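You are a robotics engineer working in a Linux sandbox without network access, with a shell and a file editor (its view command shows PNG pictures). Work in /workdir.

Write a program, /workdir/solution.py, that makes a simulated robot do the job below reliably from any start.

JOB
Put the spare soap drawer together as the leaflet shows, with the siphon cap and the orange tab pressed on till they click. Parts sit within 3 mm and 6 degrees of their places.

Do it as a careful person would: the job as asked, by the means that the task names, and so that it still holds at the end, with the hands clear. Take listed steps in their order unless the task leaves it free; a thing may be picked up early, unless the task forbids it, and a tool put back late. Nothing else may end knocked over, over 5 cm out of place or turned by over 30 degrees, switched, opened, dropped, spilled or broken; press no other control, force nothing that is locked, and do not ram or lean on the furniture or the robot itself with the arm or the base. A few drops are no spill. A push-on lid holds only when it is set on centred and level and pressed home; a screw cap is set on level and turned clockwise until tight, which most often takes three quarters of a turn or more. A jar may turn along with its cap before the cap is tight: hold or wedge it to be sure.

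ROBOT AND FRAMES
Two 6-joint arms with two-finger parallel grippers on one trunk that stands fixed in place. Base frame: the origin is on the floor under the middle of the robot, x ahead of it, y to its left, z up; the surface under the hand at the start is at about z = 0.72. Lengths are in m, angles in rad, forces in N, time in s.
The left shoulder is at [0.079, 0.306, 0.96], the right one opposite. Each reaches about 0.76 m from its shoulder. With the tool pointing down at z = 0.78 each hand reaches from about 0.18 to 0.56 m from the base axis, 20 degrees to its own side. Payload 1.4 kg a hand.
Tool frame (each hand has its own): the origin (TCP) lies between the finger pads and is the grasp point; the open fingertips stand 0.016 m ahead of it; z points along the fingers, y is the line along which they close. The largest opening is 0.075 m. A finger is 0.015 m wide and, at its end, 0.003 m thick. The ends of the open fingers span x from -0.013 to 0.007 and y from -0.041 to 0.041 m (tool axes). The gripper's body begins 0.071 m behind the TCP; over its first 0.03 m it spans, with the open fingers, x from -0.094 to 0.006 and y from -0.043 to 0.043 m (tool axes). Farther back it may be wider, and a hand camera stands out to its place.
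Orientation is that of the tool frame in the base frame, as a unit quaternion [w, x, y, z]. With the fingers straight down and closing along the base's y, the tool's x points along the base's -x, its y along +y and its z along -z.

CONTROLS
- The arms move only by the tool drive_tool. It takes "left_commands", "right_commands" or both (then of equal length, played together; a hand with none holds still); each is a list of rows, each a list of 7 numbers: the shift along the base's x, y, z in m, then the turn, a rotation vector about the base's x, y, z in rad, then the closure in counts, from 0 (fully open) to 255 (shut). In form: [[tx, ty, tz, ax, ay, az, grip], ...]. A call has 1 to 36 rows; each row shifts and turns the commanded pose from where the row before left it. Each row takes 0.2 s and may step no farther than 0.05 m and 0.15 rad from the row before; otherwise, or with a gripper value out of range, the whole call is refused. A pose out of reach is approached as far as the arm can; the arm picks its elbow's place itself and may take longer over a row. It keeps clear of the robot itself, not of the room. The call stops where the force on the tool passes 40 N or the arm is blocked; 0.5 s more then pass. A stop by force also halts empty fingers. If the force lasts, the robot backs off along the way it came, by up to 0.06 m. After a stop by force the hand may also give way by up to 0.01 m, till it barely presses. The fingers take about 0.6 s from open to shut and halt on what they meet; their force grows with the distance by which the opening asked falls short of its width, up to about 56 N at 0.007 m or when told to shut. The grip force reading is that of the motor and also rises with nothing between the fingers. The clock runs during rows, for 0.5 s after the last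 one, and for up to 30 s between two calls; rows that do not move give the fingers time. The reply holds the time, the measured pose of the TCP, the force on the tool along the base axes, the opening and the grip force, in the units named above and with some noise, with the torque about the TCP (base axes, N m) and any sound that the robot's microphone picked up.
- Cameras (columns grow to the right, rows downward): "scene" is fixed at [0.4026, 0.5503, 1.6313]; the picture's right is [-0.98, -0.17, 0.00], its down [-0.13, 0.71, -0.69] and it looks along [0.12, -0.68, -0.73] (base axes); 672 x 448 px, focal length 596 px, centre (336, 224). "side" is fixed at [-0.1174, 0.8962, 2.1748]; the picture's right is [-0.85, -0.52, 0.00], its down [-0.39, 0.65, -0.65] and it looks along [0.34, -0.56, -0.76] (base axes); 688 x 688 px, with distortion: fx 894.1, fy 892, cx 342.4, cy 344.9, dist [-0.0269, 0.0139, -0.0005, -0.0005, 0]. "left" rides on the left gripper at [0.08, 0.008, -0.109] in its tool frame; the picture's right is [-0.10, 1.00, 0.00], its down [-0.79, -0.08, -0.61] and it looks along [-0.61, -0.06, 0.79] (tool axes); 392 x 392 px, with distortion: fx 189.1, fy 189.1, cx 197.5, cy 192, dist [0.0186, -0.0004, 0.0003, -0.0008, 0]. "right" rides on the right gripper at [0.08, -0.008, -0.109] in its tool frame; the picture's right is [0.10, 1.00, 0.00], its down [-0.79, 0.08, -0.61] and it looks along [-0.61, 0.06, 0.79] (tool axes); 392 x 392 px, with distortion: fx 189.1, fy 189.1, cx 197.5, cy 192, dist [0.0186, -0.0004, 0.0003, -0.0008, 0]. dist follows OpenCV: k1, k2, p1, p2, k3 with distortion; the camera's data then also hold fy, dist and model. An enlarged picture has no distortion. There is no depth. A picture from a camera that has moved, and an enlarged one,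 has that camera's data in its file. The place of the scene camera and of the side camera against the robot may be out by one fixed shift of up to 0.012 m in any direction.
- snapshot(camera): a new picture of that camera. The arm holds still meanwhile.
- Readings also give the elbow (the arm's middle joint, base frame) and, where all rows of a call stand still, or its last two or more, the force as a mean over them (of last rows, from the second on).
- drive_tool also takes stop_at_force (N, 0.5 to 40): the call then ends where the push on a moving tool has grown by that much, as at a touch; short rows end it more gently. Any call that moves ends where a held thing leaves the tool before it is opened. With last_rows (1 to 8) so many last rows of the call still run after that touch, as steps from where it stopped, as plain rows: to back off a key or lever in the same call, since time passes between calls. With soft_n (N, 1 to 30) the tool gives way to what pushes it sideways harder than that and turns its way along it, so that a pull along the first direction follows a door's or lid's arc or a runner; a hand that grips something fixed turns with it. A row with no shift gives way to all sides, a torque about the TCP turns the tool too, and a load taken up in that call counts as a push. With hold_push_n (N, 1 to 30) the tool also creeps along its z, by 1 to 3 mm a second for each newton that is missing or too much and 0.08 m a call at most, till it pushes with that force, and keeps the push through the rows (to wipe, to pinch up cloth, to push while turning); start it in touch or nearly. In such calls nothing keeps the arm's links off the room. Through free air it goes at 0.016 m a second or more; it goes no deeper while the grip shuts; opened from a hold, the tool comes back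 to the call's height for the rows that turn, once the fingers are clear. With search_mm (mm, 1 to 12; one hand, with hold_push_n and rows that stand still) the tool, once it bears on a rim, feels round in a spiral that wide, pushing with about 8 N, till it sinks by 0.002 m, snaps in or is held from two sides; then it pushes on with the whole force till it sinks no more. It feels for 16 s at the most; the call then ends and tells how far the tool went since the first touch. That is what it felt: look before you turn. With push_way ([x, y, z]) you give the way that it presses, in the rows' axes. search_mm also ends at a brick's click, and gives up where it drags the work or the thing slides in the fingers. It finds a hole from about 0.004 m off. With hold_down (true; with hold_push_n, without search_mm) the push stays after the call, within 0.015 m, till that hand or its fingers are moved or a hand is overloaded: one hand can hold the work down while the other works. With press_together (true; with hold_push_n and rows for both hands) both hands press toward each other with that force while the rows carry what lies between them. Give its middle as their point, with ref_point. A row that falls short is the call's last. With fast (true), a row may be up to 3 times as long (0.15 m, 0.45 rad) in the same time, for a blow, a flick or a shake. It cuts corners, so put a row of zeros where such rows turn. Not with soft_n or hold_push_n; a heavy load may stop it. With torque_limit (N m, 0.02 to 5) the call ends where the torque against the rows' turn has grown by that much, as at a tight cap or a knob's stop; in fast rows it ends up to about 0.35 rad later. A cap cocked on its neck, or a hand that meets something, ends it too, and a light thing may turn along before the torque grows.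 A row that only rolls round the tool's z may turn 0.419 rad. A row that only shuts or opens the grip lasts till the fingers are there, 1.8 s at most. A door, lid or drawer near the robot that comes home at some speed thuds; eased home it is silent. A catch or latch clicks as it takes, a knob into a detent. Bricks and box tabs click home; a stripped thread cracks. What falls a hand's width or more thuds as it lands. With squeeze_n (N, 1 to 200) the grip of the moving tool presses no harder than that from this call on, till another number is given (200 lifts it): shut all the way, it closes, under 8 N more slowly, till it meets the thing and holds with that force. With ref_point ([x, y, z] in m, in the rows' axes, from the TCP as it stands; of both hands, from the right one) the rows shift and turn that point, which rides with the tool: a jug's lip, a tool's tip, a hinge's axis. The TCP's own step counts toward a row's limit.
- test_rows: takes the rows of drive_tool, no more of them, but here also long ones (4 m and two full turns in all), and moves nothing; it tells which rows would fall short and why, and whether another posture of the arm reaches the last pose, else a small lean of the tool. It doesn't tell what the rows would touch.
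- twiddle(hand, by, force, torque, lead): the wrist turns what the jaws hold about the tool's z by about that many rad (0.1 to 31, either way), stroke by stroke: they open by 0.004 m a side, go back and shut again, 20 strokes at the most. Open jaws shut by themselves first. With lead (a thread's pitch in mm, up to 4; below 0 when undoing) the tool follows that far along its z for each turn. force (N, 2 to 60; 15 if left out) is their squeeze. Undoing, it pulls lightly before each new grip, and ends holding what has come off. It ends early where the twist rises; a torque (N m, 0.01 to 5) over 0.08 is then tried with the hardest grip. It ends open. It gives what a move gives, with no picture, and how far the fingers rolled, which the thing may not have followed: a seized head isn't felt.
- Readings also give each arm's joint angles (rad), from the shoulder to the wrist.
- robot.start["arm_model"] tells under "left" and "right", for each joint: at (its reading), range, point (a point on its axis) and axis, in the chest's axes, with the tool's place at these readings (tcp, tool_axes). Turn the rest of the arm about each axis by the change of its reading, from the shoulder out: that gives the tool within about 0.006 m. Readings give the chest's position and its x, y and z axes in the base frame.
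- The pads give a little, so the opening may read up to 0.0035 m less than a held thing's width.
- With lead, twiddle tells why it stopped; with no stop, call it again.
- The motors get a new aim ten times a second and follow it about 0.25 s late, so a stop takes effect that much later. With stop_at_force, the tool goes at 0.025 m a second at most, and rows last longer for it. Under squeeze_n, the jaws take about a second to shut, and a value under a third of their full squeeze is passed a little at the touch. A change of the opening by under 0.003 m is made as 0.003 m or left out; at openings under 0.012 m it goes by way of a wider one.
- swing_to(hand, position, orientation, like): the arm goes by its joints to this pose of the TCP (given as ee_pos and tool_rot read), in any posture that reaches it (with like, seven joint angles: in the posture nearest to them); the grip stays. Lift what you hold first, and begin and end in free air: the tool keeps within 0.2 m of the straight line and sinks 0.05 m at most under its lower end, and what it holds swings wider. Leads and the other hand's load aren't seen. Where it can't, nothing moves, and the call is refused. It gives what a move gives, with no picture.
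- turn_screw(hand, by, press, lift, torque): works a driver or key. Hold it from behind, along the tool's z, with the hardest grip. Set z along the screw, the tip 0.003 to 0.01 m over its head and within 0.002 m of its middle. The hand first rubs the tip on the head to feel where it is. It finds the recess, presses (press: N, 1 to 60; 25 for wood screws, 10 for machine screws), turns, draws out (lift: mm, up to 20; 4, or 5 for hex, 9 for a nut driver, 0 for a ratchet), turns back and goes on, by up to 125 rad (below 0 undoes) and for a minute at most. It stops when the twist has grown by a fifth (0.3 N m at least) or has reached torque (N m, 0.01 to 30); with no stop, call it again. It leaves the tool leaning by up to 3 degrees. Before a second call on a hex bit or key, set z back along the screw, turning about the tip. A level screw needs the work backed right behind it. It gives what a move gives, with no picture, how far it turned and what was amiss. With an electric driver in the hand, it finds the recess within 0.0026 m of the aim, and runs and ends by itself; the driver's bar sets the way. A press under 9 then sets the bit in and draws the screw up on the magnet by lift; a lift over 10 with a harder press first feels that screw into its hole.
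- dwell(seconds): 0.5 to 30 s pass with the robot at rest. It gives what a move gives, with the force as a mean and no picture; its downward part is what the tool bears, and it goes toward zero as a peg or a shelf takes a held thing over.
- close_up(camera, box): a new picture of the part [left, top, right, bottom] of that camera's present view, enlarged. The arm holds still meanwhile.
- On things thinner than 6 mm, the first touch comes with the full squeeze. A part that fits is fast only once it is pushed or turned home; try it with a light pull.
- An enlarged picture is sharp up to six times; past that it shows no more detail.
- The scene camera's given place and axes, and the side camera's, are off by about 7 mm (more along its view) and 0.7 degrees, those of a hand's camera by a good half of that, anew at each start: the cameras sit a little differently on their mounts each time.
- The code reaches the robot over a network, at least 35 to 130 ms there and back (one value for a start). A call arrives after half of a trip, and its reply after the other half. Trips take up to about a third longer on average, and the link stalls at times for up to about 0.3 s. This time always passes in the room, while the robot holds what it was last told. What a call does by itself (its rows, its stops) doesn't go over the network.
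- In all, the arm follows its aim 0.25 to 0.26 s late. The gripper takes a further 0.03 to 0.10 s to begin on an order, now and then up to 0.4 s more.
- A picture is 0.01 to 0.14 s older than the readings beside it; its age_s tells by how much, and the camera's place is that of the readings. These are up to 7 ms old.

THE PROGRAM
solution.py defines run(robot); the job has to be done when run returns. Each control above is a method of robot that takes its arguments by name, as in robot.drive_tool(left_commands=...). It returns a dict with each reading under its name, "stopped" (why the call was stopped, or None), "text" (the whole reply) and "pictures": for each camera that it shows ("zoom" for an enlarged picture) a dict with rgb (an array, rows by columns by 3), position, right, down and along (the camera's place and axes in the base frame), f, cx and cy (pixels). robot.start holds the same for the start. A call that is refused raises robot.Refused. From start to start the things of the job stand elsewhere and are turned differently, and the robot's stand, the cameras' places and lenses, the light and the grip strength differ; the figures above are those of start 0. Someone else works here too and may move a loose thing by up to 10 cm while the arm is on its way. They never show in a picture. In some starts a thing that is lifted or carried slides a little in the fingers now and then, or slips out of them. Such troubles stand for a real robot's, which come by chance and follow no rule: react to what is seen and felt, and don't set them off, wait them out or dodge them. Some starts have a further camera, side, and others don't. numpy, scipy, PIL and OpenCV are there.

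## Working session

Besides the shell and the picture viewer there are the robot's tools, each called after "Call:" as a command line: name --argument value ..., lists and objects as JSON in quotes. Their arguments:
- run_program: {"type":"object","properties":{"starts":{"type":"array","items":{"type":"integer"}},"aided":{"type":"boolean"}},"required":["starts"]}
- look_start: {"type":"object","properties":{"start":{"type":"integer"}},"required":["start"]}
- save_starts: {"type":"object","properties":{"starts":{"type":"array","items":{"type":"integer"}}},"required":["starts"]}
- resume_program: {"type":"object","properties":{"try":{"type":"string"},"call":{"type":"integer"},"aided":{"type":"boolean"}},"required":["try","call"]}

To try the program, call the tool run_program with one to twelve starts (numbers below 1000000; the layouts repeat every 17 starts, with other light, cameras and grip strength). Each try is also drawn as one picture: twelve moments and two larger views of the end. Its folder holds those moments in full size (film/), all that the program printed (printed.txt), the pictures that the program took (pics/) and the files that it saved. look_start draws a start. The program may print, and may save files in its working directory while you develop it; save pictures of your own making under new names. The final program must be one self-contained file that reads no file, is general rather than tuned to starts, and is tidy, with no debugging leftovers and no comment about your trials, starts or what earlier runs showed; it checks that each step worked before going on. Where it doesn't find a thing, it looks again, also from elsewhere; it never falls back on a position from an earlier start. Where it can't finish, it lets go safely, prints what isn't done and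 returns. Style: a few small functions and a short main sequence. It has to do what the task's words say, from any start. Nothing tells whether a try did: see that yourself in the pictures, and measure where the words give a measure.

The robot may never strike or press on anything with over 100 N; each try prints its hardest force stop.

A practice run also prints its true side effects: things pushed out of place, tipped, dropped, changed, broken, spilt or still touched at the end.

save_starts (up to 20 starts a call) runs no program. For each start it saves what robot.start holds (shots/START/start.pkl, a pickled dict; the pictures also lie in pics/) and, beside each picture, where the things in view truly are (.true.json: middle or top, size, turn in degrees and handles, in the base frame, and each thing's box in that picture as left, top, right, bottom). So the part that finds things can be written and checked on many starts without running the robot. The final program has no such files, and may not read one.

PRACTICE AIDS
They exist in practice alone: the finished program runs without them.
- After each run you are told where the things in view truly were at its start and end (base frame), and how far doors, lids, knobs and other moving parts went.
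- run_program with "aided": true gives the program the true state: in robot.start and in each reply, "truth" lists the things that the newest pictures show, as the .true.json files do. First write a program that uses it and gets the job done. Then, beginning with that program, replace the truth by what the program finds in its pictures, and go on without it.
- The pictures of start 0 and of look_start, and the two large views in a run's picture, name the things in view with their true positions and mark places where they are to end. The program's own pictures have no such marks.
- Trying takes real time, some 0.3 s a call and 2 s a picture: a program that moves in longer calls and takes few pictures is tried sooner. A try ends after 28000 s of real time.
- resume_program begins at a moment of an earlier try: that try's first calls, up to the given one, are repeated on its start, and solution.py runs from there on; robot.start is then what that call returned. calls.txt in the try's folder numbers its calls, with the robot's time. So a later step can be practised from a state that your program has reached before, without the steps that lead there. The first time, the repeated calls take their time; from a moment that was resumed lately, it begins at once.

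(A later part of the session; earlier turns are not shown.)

```bash
cd /workdir && ls && wc -l src/* && cat build.sh && cat src/7_find.py
```

```text
__pycache__
build.sh
dev
kin0.py
m1.png
m2.png
m3.png
pics
runs
shots
showtruth.py
solution.py
src
start0
   74 src/1_geometry.py
  158 src/2_shapes.py
  237 src/3_vision.py
   87 src/4_parts.py
  307 src/5_arm.py
  254 src/6_world.py
  243 src/7_find.py
  208 src/8_plan.py
  413 src/9_work.py
 1981 total
#!/bin/bash
cd /workdir; python3 - "$@" <<'P'
import glob,sys
fs=sorted(glob.glob('src/*.py'))+sys.argv[1:]
open('solution.py','w').write('\n\n'.join(open(f).read() for f in fs))
P
# ---------------------------------------------------------------- finding the parts

RESTING, AS_SEEN = (10, 10, 2, 0.03, 0.03, 0.2), (10, 10, 5, 0.04, 0.04, 0.2)
SEARCH_ORDER = [BODY, GRID, GATE, CAP, CUP, TAB, PANEL, SIEVE]
TILES = [shift(x, y) for x in range(-390, 480, 130) for y in (-200, -70, 60)]
LOOKOUTS = [(x, y, 20) for y in (-130, 30) for x in (-280, 280, -140, 140)] + [(0, -170, 20)]
BOARD_EDGES = shift([0, -420, 0, 420], [110, 0, -230, 0]) @ turn(Z, np.arange(4) * np.pi / 2)
EVERY_WAY = np.array([turn(Z, heading * DEG) @ turn(X, tilt * DEG) @ turn(Z, roll) for tilt in range(0, 181, 20)
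                      for roll in np.linspace(0, 2 * np.pi, 1 + int(17 * np.sin(tilt * DEG)), False)
                      for heading in range(0, 360, 15)])
GOOD_SCORE, PLAIN_VOTE = 0.64, 2.5


def has_colour(view, part, pose, radius):
    inner = (part.shape.points[::20] + part.shape.middle) / 2
    middle = moved(pose, part.shape.middle)
    reach = int(radius * view.zoom_at(middle)) + 1
    return (view.shows(middle, -reach)[0]
            and windows(view, part.shape, 0, view.project(moved(pose, inner)), reach).max() > 0.45)


def off_board(pose):
    return norm((abs(pose[:2, 3] - [0, -60]) - [430, 180]).clip(0))


def rough_poses(part, views, rests):
    """Likely poses of a part anywhere on the board, best first."""
    headings = turn(Z, np.arange(0, 2 * np.pi, min(0.26, 12 / part.shape.size)))
    if part not in (BODY, PANEL) and not part.tipped(rests[-1]):
        headings = headings[:len(headings) // 2 + 1]
    trials = [slide(view, part.shape, tile @ lie, 70, "level", by_colour=True) for view in views for tile in TILES
              for rest in rests if has_colour(view, part, tile @ rest, 70) for lie in headings @ rest]
    return [pose for _, pose in ranked((score / (1 + off_board(pose) / 60), pose) for score, pose in trials)]


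def distinct(part, poses, count, spacing, likeness=0.9):
    """The first few poses that differ in place or in which way is up."""
    found = []
    for pose in poses:
        if all(norm(moved(pose - other, part.shape.middle)) > spacing or pose[2, :3] @ other[2, :3] < likeness
               for other in found):
            found.append(pose)
        if len(found) == count:
            break
    return found


def overhanging(part, pose):
    """How the part would lie if it had tipped over an edge of the board, or off it."""
    for rim in BOARD_EDGES:
        beyond = moved(inv(rim) @ pose, part.shape.corners)[:, 1]
        if beyond.min() > 0:
            yield shift(z=-9) @ pose
        elif beyond.max() > 15:
            yield rim @ turn(X, -np.arcsin(9 / beyond.max())) @ inv(rim) @ pose


def close_views(cell, part, pose, cameras, margin=18):
    """Close-ups of a pose from those of the cameras that see it, the best view first."""
    shares = {camera: cell.sees(camera, part.shape, pose) for camera in cameras}
    return [cell.look(camera, surround(part.shape, pose, margin))
            for camera in sorted(shares, key=shares.get, reverse=True) if shares[camera] > 0.25]


def examine(part, pose, views, radius=10, spread=RESTING):
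    """The part's best fit near a pose, either way round."""
    if not views:
        return Fit(pose, 0.0, 0)
    angles = np.arange(-2, 3) * 6 / part.shape.size
    lies = [pose] + [part.turned_round(pose)] * (part.turns != 2) + [spun(part.shape, pose, np.pi)] * part.tipped(pose)
    return max((search(part.shape, [spun(part.shape, lie, angle) for angle in angles], views, radius, spread)
                for lie in lies), key=evidence)


def examine_tumbled(cell, part, pose, views):
    """The best fit of a part that shows about where this pose would, lying any way on whatever is there."""
    shape, terrain, fits = part.shape, cell.terrain(), []
    middle = moved(pose, shape.middle)
    for view in views:
        coarse = view.scaled(min(1.2, 70 / shape.size) / view.zoom_at(middle))
        trials = ranked(slide(coarse, shape, lie, 30, "round", by_colour=True)
                        for lie in shift(*middle) @ EVERY_WAY @ shift(*-shape.middle))
        for _, trial in trials[:12]:
            fall = np.array(along_sight(view, shape, trial, range(-140, 30, 2)))
            landing = fall[np.argmax(terrain.clearance(fall, shape.points[::3], 0) < 0)]
            fits += [fit(shape, start, views, 4, (5, 5, 4, 0.2, 0.2, 0.2)) for start in (landing, trial)]
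    fits = [seen for seen in fits if terrain.bears(moved(seen.pose, shape.points))
            and (shape.colour == "plain" or any(has_colour(view, part, seen.pose, 0) for view in views))]
    return refine(shape, max(fits, key=evidence).pose, views, AS_SEEN) if fits else Fit(pose, 0.0, 0)


def spot(cell, part, cameras):
    """Searches whole pictures of these cameras and checks each likely place in close-ups."""
    best, whole = Fit(None, 0.0, 0), [cell.look(camera) for camera in cameras]
    taken = Terrain([(shape.solids, pose) for shape, pose in cell.things() if shape is not FIXTURES])
    for rests in (part.rests[:1], part.rests[1:]):
        poses = rough_poses(part, whole, rests)
        free = (pose for pose in poses if not taken.buries(moved(pose, part.shape.points) * [1, 1, 0]))
        for pose in distinct(part, free, 4 + len(rests), 15):
            views = close_views(cell, part, pose, cameras)
            best = max(best, *(examine(part, lie, views) for lie in [pose, *overhanging(part, pose)]), key=evidence)
            if best.score > 0.7 and best.count > 40:
                return best.pose
    for pose in distinct(part, poses, 3, 40, -2):
        views = [cell.look(camera, surround(part.shape, pose, 50)) for camera in cameras]
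        seen = examine_tumbled(cell, part, pose, views)
        if seen.score > 0.7 and evidence(seen) > max(evidence(best), 0.4 * part.shape.size):
            return seen.pose
    return best.pose if best.score > GOOD_SCORE and best.count > 40 else None


def peer_at(cell, point, distances, liking=lambda sights: 2 * sights[:, 2], part=None):
    """Brings the better hand's camera to where it has a free view of a point, and gives that arm."""
    options, terrain = [], cell.terrain(part)
    for arm in cell.arms:
        tools, sights, costs = viewpoints(cell, arm, point, distances)
        costs = costs + liking(sights) + 9 * terrain.hides(point, point - sights)
        options += [(cost, arm, tool) for cost, tool in zip(costs, tools)]
    if not options:
        raise Trouble("no hand gets a view there")
    _, arm, tool = min(options, key=lambda option: option[0])
    cell.travel(arm, tool)
    return arm


def is_in_place(cell, part):
    """Looks whether a part that got lost over its place is in there."""
    entry = cell.goal(part) @ shift(z=part.rise)
    with suppress(Trouble):
        arm = peer_at(cell, moved(entry, part.shape.middle), (200, 330))
        cell.poses[part] = entry
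        check_seat(cell, arm, part, GOOD_SCORE)
    return part in cell.poses


def is_doubtful(cell, part, pose):
    """Whether the fixed cameras see the part badly or askew, or were wrong about it before."""
    seen = max(cell.sees(camera, part.shape, pose) for camera in cell.cameras)
    return part is not BODY and (seen < 0.6 or pose[2, :3] @ part.rests[0][2, :3] < 0.98 or part in cell.mistaken)


def spot_from_hands(cell, part, points, otherwise):
    """Looks for a part round each of the points with a hand's camera."""
    for point in points:
        with suppress(Trouble):
            pose = spot(cell, part, [peer_at(cell, point, (230, 400)).name])
            if pose is not None:
                return pose
    return otherwise


def find(cell, part):
    """Looks for a part at its place if it was brought there, else with the fixed cameras; in doubt, from the hands."""
    cell.poses.pop(part, None)
    cell.known_heading.discard(part)
    if part in cell.brought and is_in_place(cell, part):
        return
    cell.brought.discard(part)
    cell.park(*cell.arms)
    pose = spot(cell, part, list(cell.cameras))
    if pose is None or is_doubtful(cell, part, pose):
        pose = spot_from_hands(cell, part, LOOKOUTS if pose is None else [moved(pose, part.shape.middle)], pose)
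    if pose is None:
        raise Trouble(f"the {part.name} is not to be found")
    cell.poses[part] = pose


def bore_vote(pose, view):
    """How plainly the cap's nearer end is as this pose has it: open with a dark bore, or closed."""
    facing = unit(moved(pose, CAP.shape.middle) - view.pose[:3, 3]) @ pose[:3, 2]
    end = pose if facing > 0 else CAP.turned_round(pose)
    rings = moved(end @ CAP.symmetries, [(2.5, 0, 0), (5.6, 0, 0)]).reshape(-1, 3)
    if abs(facing) < 0.25 or not view.clear(rings, CAP.shape).all():
        return 0
    columns, rows = view.project(rings).astype(int).T
    bore, rim = np.median(view.image[rows, columns].mean(1).reshape(-1, 2), axis=0)
    is_blue = colour_map(view, CAP.shape)[rows, columns].mean() > 0.15
    return 8 * facing * np.clip(10 * np.log(rim / bore) - 1.7, -1 if is_blue else 0, 1)


def heading_vote(part, pose, view):
    """How much better the part suits the view in this pose than turned round."""
    if part is CAP:
        return bore_vote(pose, view)
    return crispness(view, part.shape, pose) - crispness(view, part.shape, part.turned_round(pose))


def check_heading(cell, part):
    """Looks at a part, if need be from close by and at the cap end on, until it is plain which way round it is."""
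    pose, cameras, belief, tried = cell.poses[part], cell.cameras, 0, np.zeros((0, 3))
    middle = moved(pose, part.shape.middle)

    def liking(sights):
        return 2 * (sights @ tried.T > 0.97).sum(1) - 4 * abs(sights @ pose[:3, 2])
    cell.park(*cell.arms)
    for _ in range(6):
        fits = {view: examine(part, pose, [view], 15, AS_SEEN) for view in close_views(cell, part, pose, cameras)}
        votes = [heading_vote(part, headed_like(part, seen.pose, pose), view)
                 for view, seen in fits.items() if seen.score > GOOD_SCORE]
        if fits and not votes:
            cell.lose(part)
        belief += sum(votes)
        if abs(belief) > PLAIN_VOTE:
            cell.poses[part] = pose if belief > 0 else part.turned_round(pose)
            return cell.known_heading.add(part)
        arm = peer_at(cell, middle, (170, 330), liking, part)
        cameras, tried = [arm.name], np.vstack([tried, unit(middle - arm.camera()[:3, 3])])
    raise Trouble(f"it is not plain which way round the {part.name} is")


def headed_like(part, pose, model):
    """The pose, turned round if it is then more like the model."""
    axis = 2 if part.turns > 2 else 1
    return pose if pose[:3, axis] @ model[:3, axis] > 0 else part.turned_round(pose)


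def displacement(part, before, after):
    """How far a part has shifted or turned, in mm."""
    return norm(gap(before, headed_like(part, after, before)) * [1, 1, 1, 30, 30, 30])


def audit(cell):
    """Finds each loose part that is not known or seems no longer to be where it was, and lists them."""
    views = [cell.look(camera) for camera in cell.cameras]
    loose = [part for part in SEARCH_ORDER if part not in [*cell.done, *(arm.part for arm in cell.arms)]]
    lost = [part for part in loose if part not in cell.poses or has_left(cell, part, views)]
    for part in lost:
        cell.poses.pop(part, None)
    for part in lost:
        find(cell, part)
    return lost


def has_left(cell, part, views):
    """Whether the part has left its spot; if it has barely shifted, its pose is brought up to date."""
    pose = cell.poses[part]
    views = [view for view in views if share_seen(view, part.shape, pose) > min(0.7, 70 / part.shape.size)]
    if not views or fit(part.shape, pose, views, 1.5, (1, 1, 1, 0.01, 0.01, 0.03)).score > GOOD_SCORE:
        return False
    seen = examine(part, pose, close_views(cell, part, pose, cell.cameras))
    cell.poses[part] = headed_like(part, seen.pose, pose)
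    change = displacement(part, pose, seen.pose)
    return change > 12 or seen.score < (0.75 if change > 6 else GOOD_SCORE)
```

```bash
cd /workdir && cat src/9_work.py
```

```text
# ---------------------------------------------------------------- measuring

GRIP_FORCE = 30
FIRM, SLIDING = (0.5, 0.5, 0.5, 0.006, 0.006, 0.006), (1.3, 0.5, 5, 0.02, 0.13, 0.02)
SHIFTED, TURNED = (4, 4, 4, 0.008, 0.008, 0.01), (4, 4, 4, 0.008, 0.008, 0.05)
SEATED, ON_THE_BOARD = (2, 2, 5, 0.05, 0.05, 0.05), (5, 5, 0.3, 0.003, 0.003, 0.05)
STEADY, KINEMATICS = (1, 1, 1, 0.01, 0.01, 0.01), (0.7, 0.7, 0.7, 0.002, 0.002, 0.002)


def anchored(cell, view, spread):
    """The view with its camera where the drawer body in its picture says it is."""
    pose = cell.poses[BODY]
    seen = fit(BODY.shape, pose, [view], 1.5, spread)
    if seen.score < 0.75:
        guesses = along_sight(view, BODY.shape, pose, (-6, 0, 6), (-2, 0, 2))
        seen = max(seen, search(BODY.shape, guesses, [view], 12, spread, way="round", tries=3), key=evidence)
    return View(view.picture, pose @ inv(seen.pose) @ view.pose, view.screens) if evidence(seen) > 30 else view


def track_body(cell, views):
    """Brings the pose of the loose drawer body up to date; a part that has entered it goes along."""
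    pose = cell.poses[BODY]
    level = shift(*pose[:2, 3]) @ turn(Z, np.arctan2(pose[1, 0], pose[0, 0]))
    seen = fit(BODY.shape, level, views, 1.5, ON_THE_BOARD)
    if seen.score < 0.75:
        seen = max(seen, search(BODY.shape, level @ turn(Z, np.arange(-6, 7, 2) * DEG), views, 15, ON_THE_BOARD),
                   key=evidence)
    if seen.score > 0.6 and evidence(seen) > 60:
        for part in [part for part in cell.poses if part is BODY or has_entered(cell, part)]:
            cell.poses[part] = seen.pose @ inv(pose) @ cell.poses[part]


def fixed_views(cell, shape, pose):
    """Close-ups of the drawer body and a shape at it from the fixed cameras, tied to the body anew."""
    focus = np.vstack([surround(shape, pose, 20), surround(BODY.shape, cell.poses[BODY], 0)])
    shares = {camera: cell.sees(camera, BODY.shape, cell.poses[BODY]) for camera in cell.cameras}
    views = [cell.look(camera, focus) for camera in sorted(shares, key=shares.get, reverse=True)
             if shares[camera] > 0.15 or cell.sees(camera, shape, pose) > 0.15]
    if views:
        track_body(cell, views)
    return [anchored(cell, view, STEADY) for view in views]


def showing(views, shape, pose):
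    return [view for view in views if share_seen(view, shape, pose) > 0.15]


def fit_load(arm, views):
    """Finds how the part sits in the fingers; it takes clear signs to believe that it slid down or swung in them."""
    shape, tool = arm.part.shape, arm.tool()
    pads, pose = tool @ PADS @ turn(Y, np.arctan2(tool[2, 0], tool[2, 2])), tool @ arm.held
    sightings = [Sighting(view, shape, pose) for view in showing(views, shape, pose)]
    coarse = [view.scaled(0.9 / view.zoom_at(pads[:3, 3])) for view, *_ in sightings]
    swings = [twisted(pads, [0, 0, 0, 0, angle * DEG, 0]) for angle in range(-42, 43, 3)]
    swings.sort(key=lambda swing: -sum(slide(view, shape, swing @ pose, 1, "round", True)[0] for view in coarse))
    starts = [*swings[:4], *(shift(*-depth * pads[:3, 2]) for depth in (0, 3, 6, 9))]

    def merit(seen):
        change = norm(gap(np.eye(4), inv(pads) @ seen.pose @ pads) / SLIDING)
        return seen.score - 1 / np.sqrt(seen.count + 1) - 0.05 * change - 0.1 * min(change, 0.25)
    best = max(adjust(sightings, pads, FIRM, 1.2), *(adjust(sightings, pads, SLIDING, 2, start) for start in starts),
               key=merit)
    if best.score > 0.45:
        arm.held = inv(tool) @ best.pose @ pose
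    return best.score > 0.45


def measure_load(cell, arm):
    """Checks the held part with the hand's camera, unless too much of it is hidden; gives the view."""
    shape = arm.part.shape
    view = cell.look(arm.name, surround(shape, arm.tool() @ arm.held, 20))
    in_the_open = share_seen(View(view.picture, view.pose, cell.things()), shape, arm.tool() @ arm.held) > 0.5
    if in_the_open and not fit_load(arm, [view]):
        raise Trouble(f"the {arm.part.name} is not to be seen in the hand")
    return view


def locate(cell, arm, close_up):
    """Finds from all cameras at once where the hand is over the drawer body; gives their views."""
    whole, hand, tool = cell.look(arm.name), fingers(round(arm.opening)), arm.tool()
    fixed = fixed_views(cell, arm.part.shape, tool @ arm.held) if arm.part else fixed_views(cell, hand, tool)
    body, watching = cell.poses[BODY], showing(fixed, hand, tool)
    scenery = [(BODY.shape, body)] + [(part.shape, body @ lie) for part, lie in cell.done.items() if part is CUP]
    sightings = ([Sighting(view, *thing, -1) for view in (whole, close_up) for thing in scenery]
                 + [Sighting(view, hand, tool) for view in watching])
    starts = [np.eye(4), anchored(cell, whole, AS_SEEN).pose @ inv(whole.pose)]
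    if watching:
        guesses = along_sight(watching[0], hand, tool, range(-6, 7, 3))
        starts.append(search(hand, guesses, watching, 12, STEADY, "across").pose @ inv(tool))
    seen = max((adjust(sightings, tool @ PADS, KINEMATICS, 1.2, start) for start in starts), key=evidence)
    if seen.score < 0.5:
        raise Trouble(f"the {arm.name} hand is not to be made out over the drawer body")
    arm.learn(seen.pose @ tool)
    close_up = cell.view(arm.name, close_up.picture)
    return [close_up, *(View(view.picture, view.pose, close_up.screens) for view in fixed)]


def misfit(cell, part):
    """The twist from the part's place to where it is, about its middle."""
    middle = shift(*part.shape.middle)
    twists = gap(cell.goal(part) @ part.symmetries @ middle, cell.poses[part] @ middle)
    return twists[norm(twists[:, 3:], axis=1).argmin()]


# ---------------------------------------------------------------- handling

def sight(cell, arm, part, pose, radius):
    """The part's pose as the hand sees it, if it sees enough; it takes clear signs to believe that it has turned."""
    shape = part.shape
    if cell.sees(arm.name, shape, pose) < 0.3:
        return pose
    views = [cell.look(arm.name, surround(shape, pose, radius + 5))]
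    shifted = search(shape, [pose], views, radius, SHIFTED, "across")
    turned = search(shape, [spun(shape, pose, angle * DEG) for angle in (-4, 0, 4)], views, radius, TURNED, "across")
    seen = turned if turned.score > shifted.score + 0.08 else shifted
    miss = gap(pose, seen.pose)
    if seen.score < 0.5 or norm(miss[:3]) > radius + 6 or norm(miss[3:]) > 15 * DEG:
        cell.lose(part)
    return seen.pose


def approach(cell, arm, tool):
    """Brings the hand to above a pose and makes sure that everything is still where it was."""
    cell.travel(arm, tool)
    before = dict(cell.poses)
    sought = audit(cell)
    if any(part not in before or displacement(part, before[part], cell.poses[part]) > 6 for part in sought):
        raise Trouble("something was moved meanwhile")
    if sought:
        cell.poses.update({part: before[part] for part in sought})
        cell.travel(arm, tool)


def backed_off(tool, distance):
    """The tool pose drawn off a grasp: straight up, or along the finger pads if these are not upright."""
    across, along = tool[:3, 1], tool[:3, 2]
    return shift(*distance * unit(Z - across[2] * across - abs(across[2]) * along)) @ tool


def grasp_pose(step, pose):
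    """The tool pose for the planned grasp, turned about the pads as little as it takes to be within reach."""
    swing, swivel = DEG * np.mgrid[-8:9, -8:9].reshape(2, -1)
    tools = swivelled(pose @ step.grasp @ PADS @ turn(Y, swing) @ inv(PADS), step.skew + swivel)
    costs = np.where(step.arm.room(tools) > 0.04, np.hypot(swing, swivel), np.inf)
    if costs.min() == np.inf:
        raise Trouble(f"the {step.part.name} is out of reach that way")
    return tools[costs.argmin()]


def straddle(cell, step):
    """Brings the open fingers round the part by sight; gives the twist from the pads to where they should be."""
    arm, part = step.arm, step.part
    pose = sight(cell, arm, part, cell.poses[part], 12)
    arm.glide(shift(z=5) @ backed_off(grasp_pose(step, pose), 25))
    pose = sight(cell, arm, part, pose, 10)
    for attempt in range(4):
        tool = grasp_pose(step, pose)
        arm.glide(backed_off(tool, 7), 5)
        arm.glide(tool, 2, free=False)
        arm.sink_to(tool[2, 3], 1.5)
        pose = sight(cell, arm, part, pose, 4)
        miss = gap(PADS, inv(arm.tool()) @ pose @ step.grasp @ PADS)
        if (abs(miss[:3]) < np.array([2, 3, 1.5]) * (1 + attempt / 3)).all():
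            return miss
        if attempt and norm(miss[:3]) > 12:
            break
    raise Trouble(f"the fingers do not get round the {part.name}")


def take(cell, step):
    """Takes hold of a part as planned."""
    arm, part = step.arm, step.part
    tool = swivelled(cell.poses[part] @ step.grasp, step.skew)
    approach(cell, arm, backed_off(tool, 15))
    arm.grip(step.width + JAW_ROOM)
    cell.failed_grasps.append(tool)
    miss = straddle(cell, step)
    del cell.poses[part]
    arm.grip(0, GRIP_FORCE)
    if abs(arm.opening + 1 - step.width) > 3:
        arm.grip(step.width + JAW_ROOM)
        arm.glide(backed_off(arm.tool(), 25), 4)
        raise Trouble(f"the fingers did not close on the {part.name} as planned")
    cell.failed_grasps.pop()
    arm.part, arm.width = part, step.width
    arm.held = nudged(PADS, miss * [1, 0, 1, 0, 1, 0]) @ inv(step.grasp @ PADS)


def let_go(cell, arm):
    """Opens the fingers as far as there is room and draws them off."""
    terrain, tool, part = cell.terrain(), arm.tool(), arm.part
    openings = [round(min(75, arm.width + room)) for room in (18, 14, 10, RELEASE_ROOM)]
    rooms = [terrain.clearance(tool[None], hand_hull(opening, arm.side), 2)[0] for opening in openings]
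    cell.poses[part], arm.part = tool @ arm.held, None
    arm.grip(openings[np.argmax(np.minimum(rooms, 0))])
    arm.glide(backed_off(arm.tool(), 35), 4)


def set_down(cell, arm, wish):
    """Stands the held part on the board, at the wished pose or as much like it as the grip allows."""
    part, grasp = arm.part, inv(arm.held)
    spots = np.concatenate([wish[None], free_spots(cell, part, part.rests, 400)])
    costs = reach_costs(arm, cell.terrain(), spots @ grasp, arm.width + RELEASE_ROOM, 25, slack=3)
    costs += 4 * spot_costs(cell, part, spots) + 30 * (1 - spots[:, 2, :3] @ wish[2, :3])
    if costs.min() == np.inf:
        raise Trouble(f"there is no room to set the {part.name} down")
    spot = spots[0 if costs[0] < np.inf else costs.argmin()]
    approach(cell, arm, spot @ grasp)
    with suppress(Trouble):
        measure_load(cell, arm)
    tool = spot @ inv(arm.held)
    arm.glide(shift(z=10) @ tool, 5)
    arm.glide(tool, 2, free=False)
    arm.sink_to(tool[2, 3] - 4, 1.0)
    let_go(cell, arm)
    cell.poses[part] = spot
    cell.poses[part] = sight(cell, arm, part, spot, 10)


def outset(cell, arm):
    """From where the held part enters to where it is lined up: higher and nearer if it hangs beside the body."""
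    return shift(*unit((arm.base - cell.goal(arm.part))[:2, 3]) * arm.part.apron / 6, arm.part.apron)


def way_in(cell, arm, headings, slack):
    """The best of these headings for the held part as it sits in the fingers, and its fall; None if none will do."""
    grasp = Grasps(inv(arm.held)[None], np.array([arm.width]), 0)
    (cost,), (heading,), (fall,) = seat_costs(cell, arm, arm.part, grasp, headings, slack)
    return (heading, fall) if cost < np.inf else (None, None)


def start_in(arm, tool):
    """Lowers the lined-up part a little past where it enters, with a wiggle if it catches."""
    if arm.part.apron:
        arm.sink_to(tool[2, 3] + arm.part.apron - 8, 2)
        arm.glide(shift(z=4) @ tool, 3, free=False, chosen=PLANAR)
    bottom = tool[2, 3] - min(9, arm.part.rise + 1)
    arm.sink_to(bottom, 2)
    if arm.tool()[2, 3] > bottom + 3:
        arm.bear(3, arm.held, wiggle=1)


def enter(cell, arm, heading):
    """Lines the held part up over its place and starts it in, until pictures show that it has entered."""
    part, tries, dither = arm.part, 0, np.zeros(2)
    for attempt in range(16):
        fit_load(arm, locate(cell, arm, measure_load(cell, arm)))
        entry = cell.goal(part) @ shift(*dither, part.rise) @ heading
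        tool, height = entry @ inv(arm.held), gap(entry, arm.tool() @ arm.held)[2]
        if height < -min(5.5, 0.55 * part.rise):
            return
        if way_in(cell, arm, heading[None], 3.5)[0] is None:
            raise Trouble(f"the {part.name} has swung in the fingers")
        target, above = arm.solve(outset(cell, arm) @ tool), height - part.apron
        slopes, tolerance = arm.slopes(target, arm.held) * part.levers[:, None], 0.7 + 0.05 * attempt
        if -1 < above < 9 and arm.drop_miss(target, slopes) < 1.4 * tolerance:
            start_in(arm, tool)
            tries, dither = tries + 1, min(1.5, 0.5 * tries) * cell.rng.uniform(-1, 1, 2)
        else:
            if not -1 < above < 15:
                arm.glide(shift(z=12) @ arm.tool(target), 4, free=above > 0)
            arm.line_up(target, slopes, 4.5, tolerance)
    raise Trouble(f"the {part.name} does not go in")


def seat(cell, arm, heading, fall):
    """Carries the held part to its place, lowers it as far as the fingers have room, and lets go."""
    part = arm.part
    cell.travel(arm, outset(cell, arm) @ cell.goal(part) @ shift(z=part.rise) @ heading @ inv(arm.held))
    cell.brought.add(part)
    enter(cell, arm, heading)
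    fall = way_in(cell, arm, heading[None], 3)[1] or fall
    tool = cell.goal(part) @ shift(z=fall) @ heading @ inv(arm.held)
    for _ in range(3):
        if arm.tool()[2, 3] > tool[2, 3] + 2 + 2 * part.clicks:
            arm.glide(tool, 3, free=False)
        if arm.tool()[2, 3] > tool[2, 3] + 4 + 2 * part.clicks:
            arm.bear(3, arm.held, wiggle=1)
    let_go(cell, arm)
    check_seat(cell, arm, part)


def check_seat(cell, arm, part, least_score=0.5):
    """Finds where a part has come to rest, between where it was left and its place."""
    fixed = showing(fixed_views(cell, part.shape, cell.goal(part)), part.shape, cell.goal(part))
    left_at, down = cell.poses[part], misfit(cell, part)[:3]
    starts = [shift(*-share * down) @ left_at for share in np.linspace(0, 1, 2 + int(abs(down[2]) / 3))]
    whole = anchored(cell, cell.look(arm.name), AS_SEEN)
    close_up = cell.look(arm.name, np.vstack([surround(part.shape, start, 15) for start in starts]))
    views = [View(close_up.picture, whole.pose, close_up.screens), *fixed]
    seen = max((fit(part.shape, start, views, 2, SEATED) for start in starts), key=evidence)
    if seen.score < least_score:
        del cell.poses[part]
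        raise Trouble(f"the {part.name} is not to be seen at its place")
    cell.poses[part] = seen.pose


def deliver(cell, arm, spot):
    """Takes the held part to its place or, if a spot is given or the grip does not suit, to the board."""
    arm.glide(shift(z=25) @ arm.tool(), 4, free=False)
    measure_load(cell, arm)
    heading, fall = way_in(cell, arm, arm.part.symmetries, 3)
    if spot is None and heading is not None:
        seat(cell, arm, heading, fall)
    else:
        set_down(cell, arm, arm.tool() @ arm.held if spot is None else spot)


def drag(cell, arm, end):
    """Lifts the front of the drawer body over the low stops that it stands between, and slides it to a pose."""
    tipped = twisted(shift(y=95), [0, 0, 0, -4 * DEG, 0, 0]) @ inv(arm.held)
    first, last = arm.tool() @ arm.held @ tipped, shift(y=3, z=4) @ end @ tipped
    try:
        arm.glide(first, 2, free=False)
        arm.sink_to(first[2, 3], 1.5)
        arm.glide(last, 3, free=False)
        arm.glide(shift(*gap(arm.tool(), last)[:2].clip(-12, 12)) @ last, 3, free=False)
        arm.glide(shift(y=3) @ end @ inv(arm.held), 2, free=False)
    finally:
        let_go(cell, arm)
    find(cell, BODY)


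def carry_out(cell, step):
    take(cell, step)
    (drag if step.part is BODY else deliver)(cell, step.arm, step.spot)


def press(cell, part):
    """Bears on the part's top with shut fingers, harder and harder until it clicks or is down."""
    arm, touch, tip = plan_press(cell, part)
    cell.travel(arm, cell.poses[part] @ touch)
    arm.grip(0, GRIP_FORCE)
    arm.glide(shift(z=14) @ cell.poses[part] @ touch, 5)
    locate(cell, arm, cell.look(arm.name, surround(part.shape, cell.poses[part], 50)))
    tool = cell.poses[part] @ touch
    target = arm.solve(tool)
    arm.line_up(target, arm.slopes(target, tip) * np.c_[[1, 1, 1, 3, 3, 3]], 4, 1.0)
    arm.sink_to(tool[2, 3] - 4, 1.0)
    heard = arm.clicks
    for force in (6, 12, 18, 23, 27, 30) if part.clicks else (4,):
        if arm.clicks == heard:
            arm.bear(force, tip, wiggle=not part.clicks)
    arm.glide(shift(z=35) @ tool, 4)
    check_seat(cell, arm, part)


# ---------------------------------------------------------------- the job

def is_home(cell, part):
    miss = misfit(cell, part)
    return norm(miss[:3]) < 2.3 and norm(miss[3:5]) < 4.5 * DEG


def has_entered(cell, part):
    miss = misfit(cell, part)
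    return norm(miss[:2]) < 4 and miss[2] < part.rise - 1.5 and norm(miss[3:]) < 14 * DEG


def empty_hands(cell):
    for arm in cell.arms:
        if arm.part:
            set_down(cell, arm, arm.tool() @ arm.held)


def advance(cell, part):
    """Takes the next step with a part, whatever state it is in."""
    empty_hands(cell)
    audit(cell)
    if has_entered(cell, part):
        return press(cell, part)
    if part.turns != 2 and part not in cell.known_heading:
        check_heading(cell, part)
    carry_out(cell, plan_pull(cell, part) or plan_clearing(cell, part) or plan_step(cell, part))


def install(cell, part):
    """Works on a part until it is seen at its place and, if it is one that clicks, has been heard to."""
    heard, troubles, times_home = cell.clicks(), [], 0
    for _ in range(25):
        try:
            advance(cell, part)
        except Trouble as trouble:
            troubles.append(str(trouble))
            if troubles.count(str(trouble)) > (1 if "found" in str(trouble) else 4):
                raise
            print(f"Trying again: {trouble}.")
            cell.known_heading.discard(part)
            continue
        times_home = (times_home + 1) * is_home(cell, part)
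        silent = part.clicks and cell.clicks() == heard
        if times_home > 3 * silent:
            if silent:
                print(f"The {part.name} is pressed down, but no click was heard.")
            cell.done[part] = inv(cell.poses[BODY]) @ cell.poses.pop(part)
            return
    raise Trouble(f"the {part.name} could not be put in its place")


def run(robot):
    cell = Cell(robot)
    try:
        find_body(cell)
        for arm in cell.arms:
            calibrate(cell, arm)
        for part in PARTS:
            install(cell, part)
    except Trouble as trouble:
        print(f"Stopped: {trouble}. Not done:", ", ".join(p.name for p in PARTS if p not in cell.done))
        with suppress(Trouble):
            empty_hands(cell)
    with suppress(Trouble):
        cell.park(*cell.arms)
```

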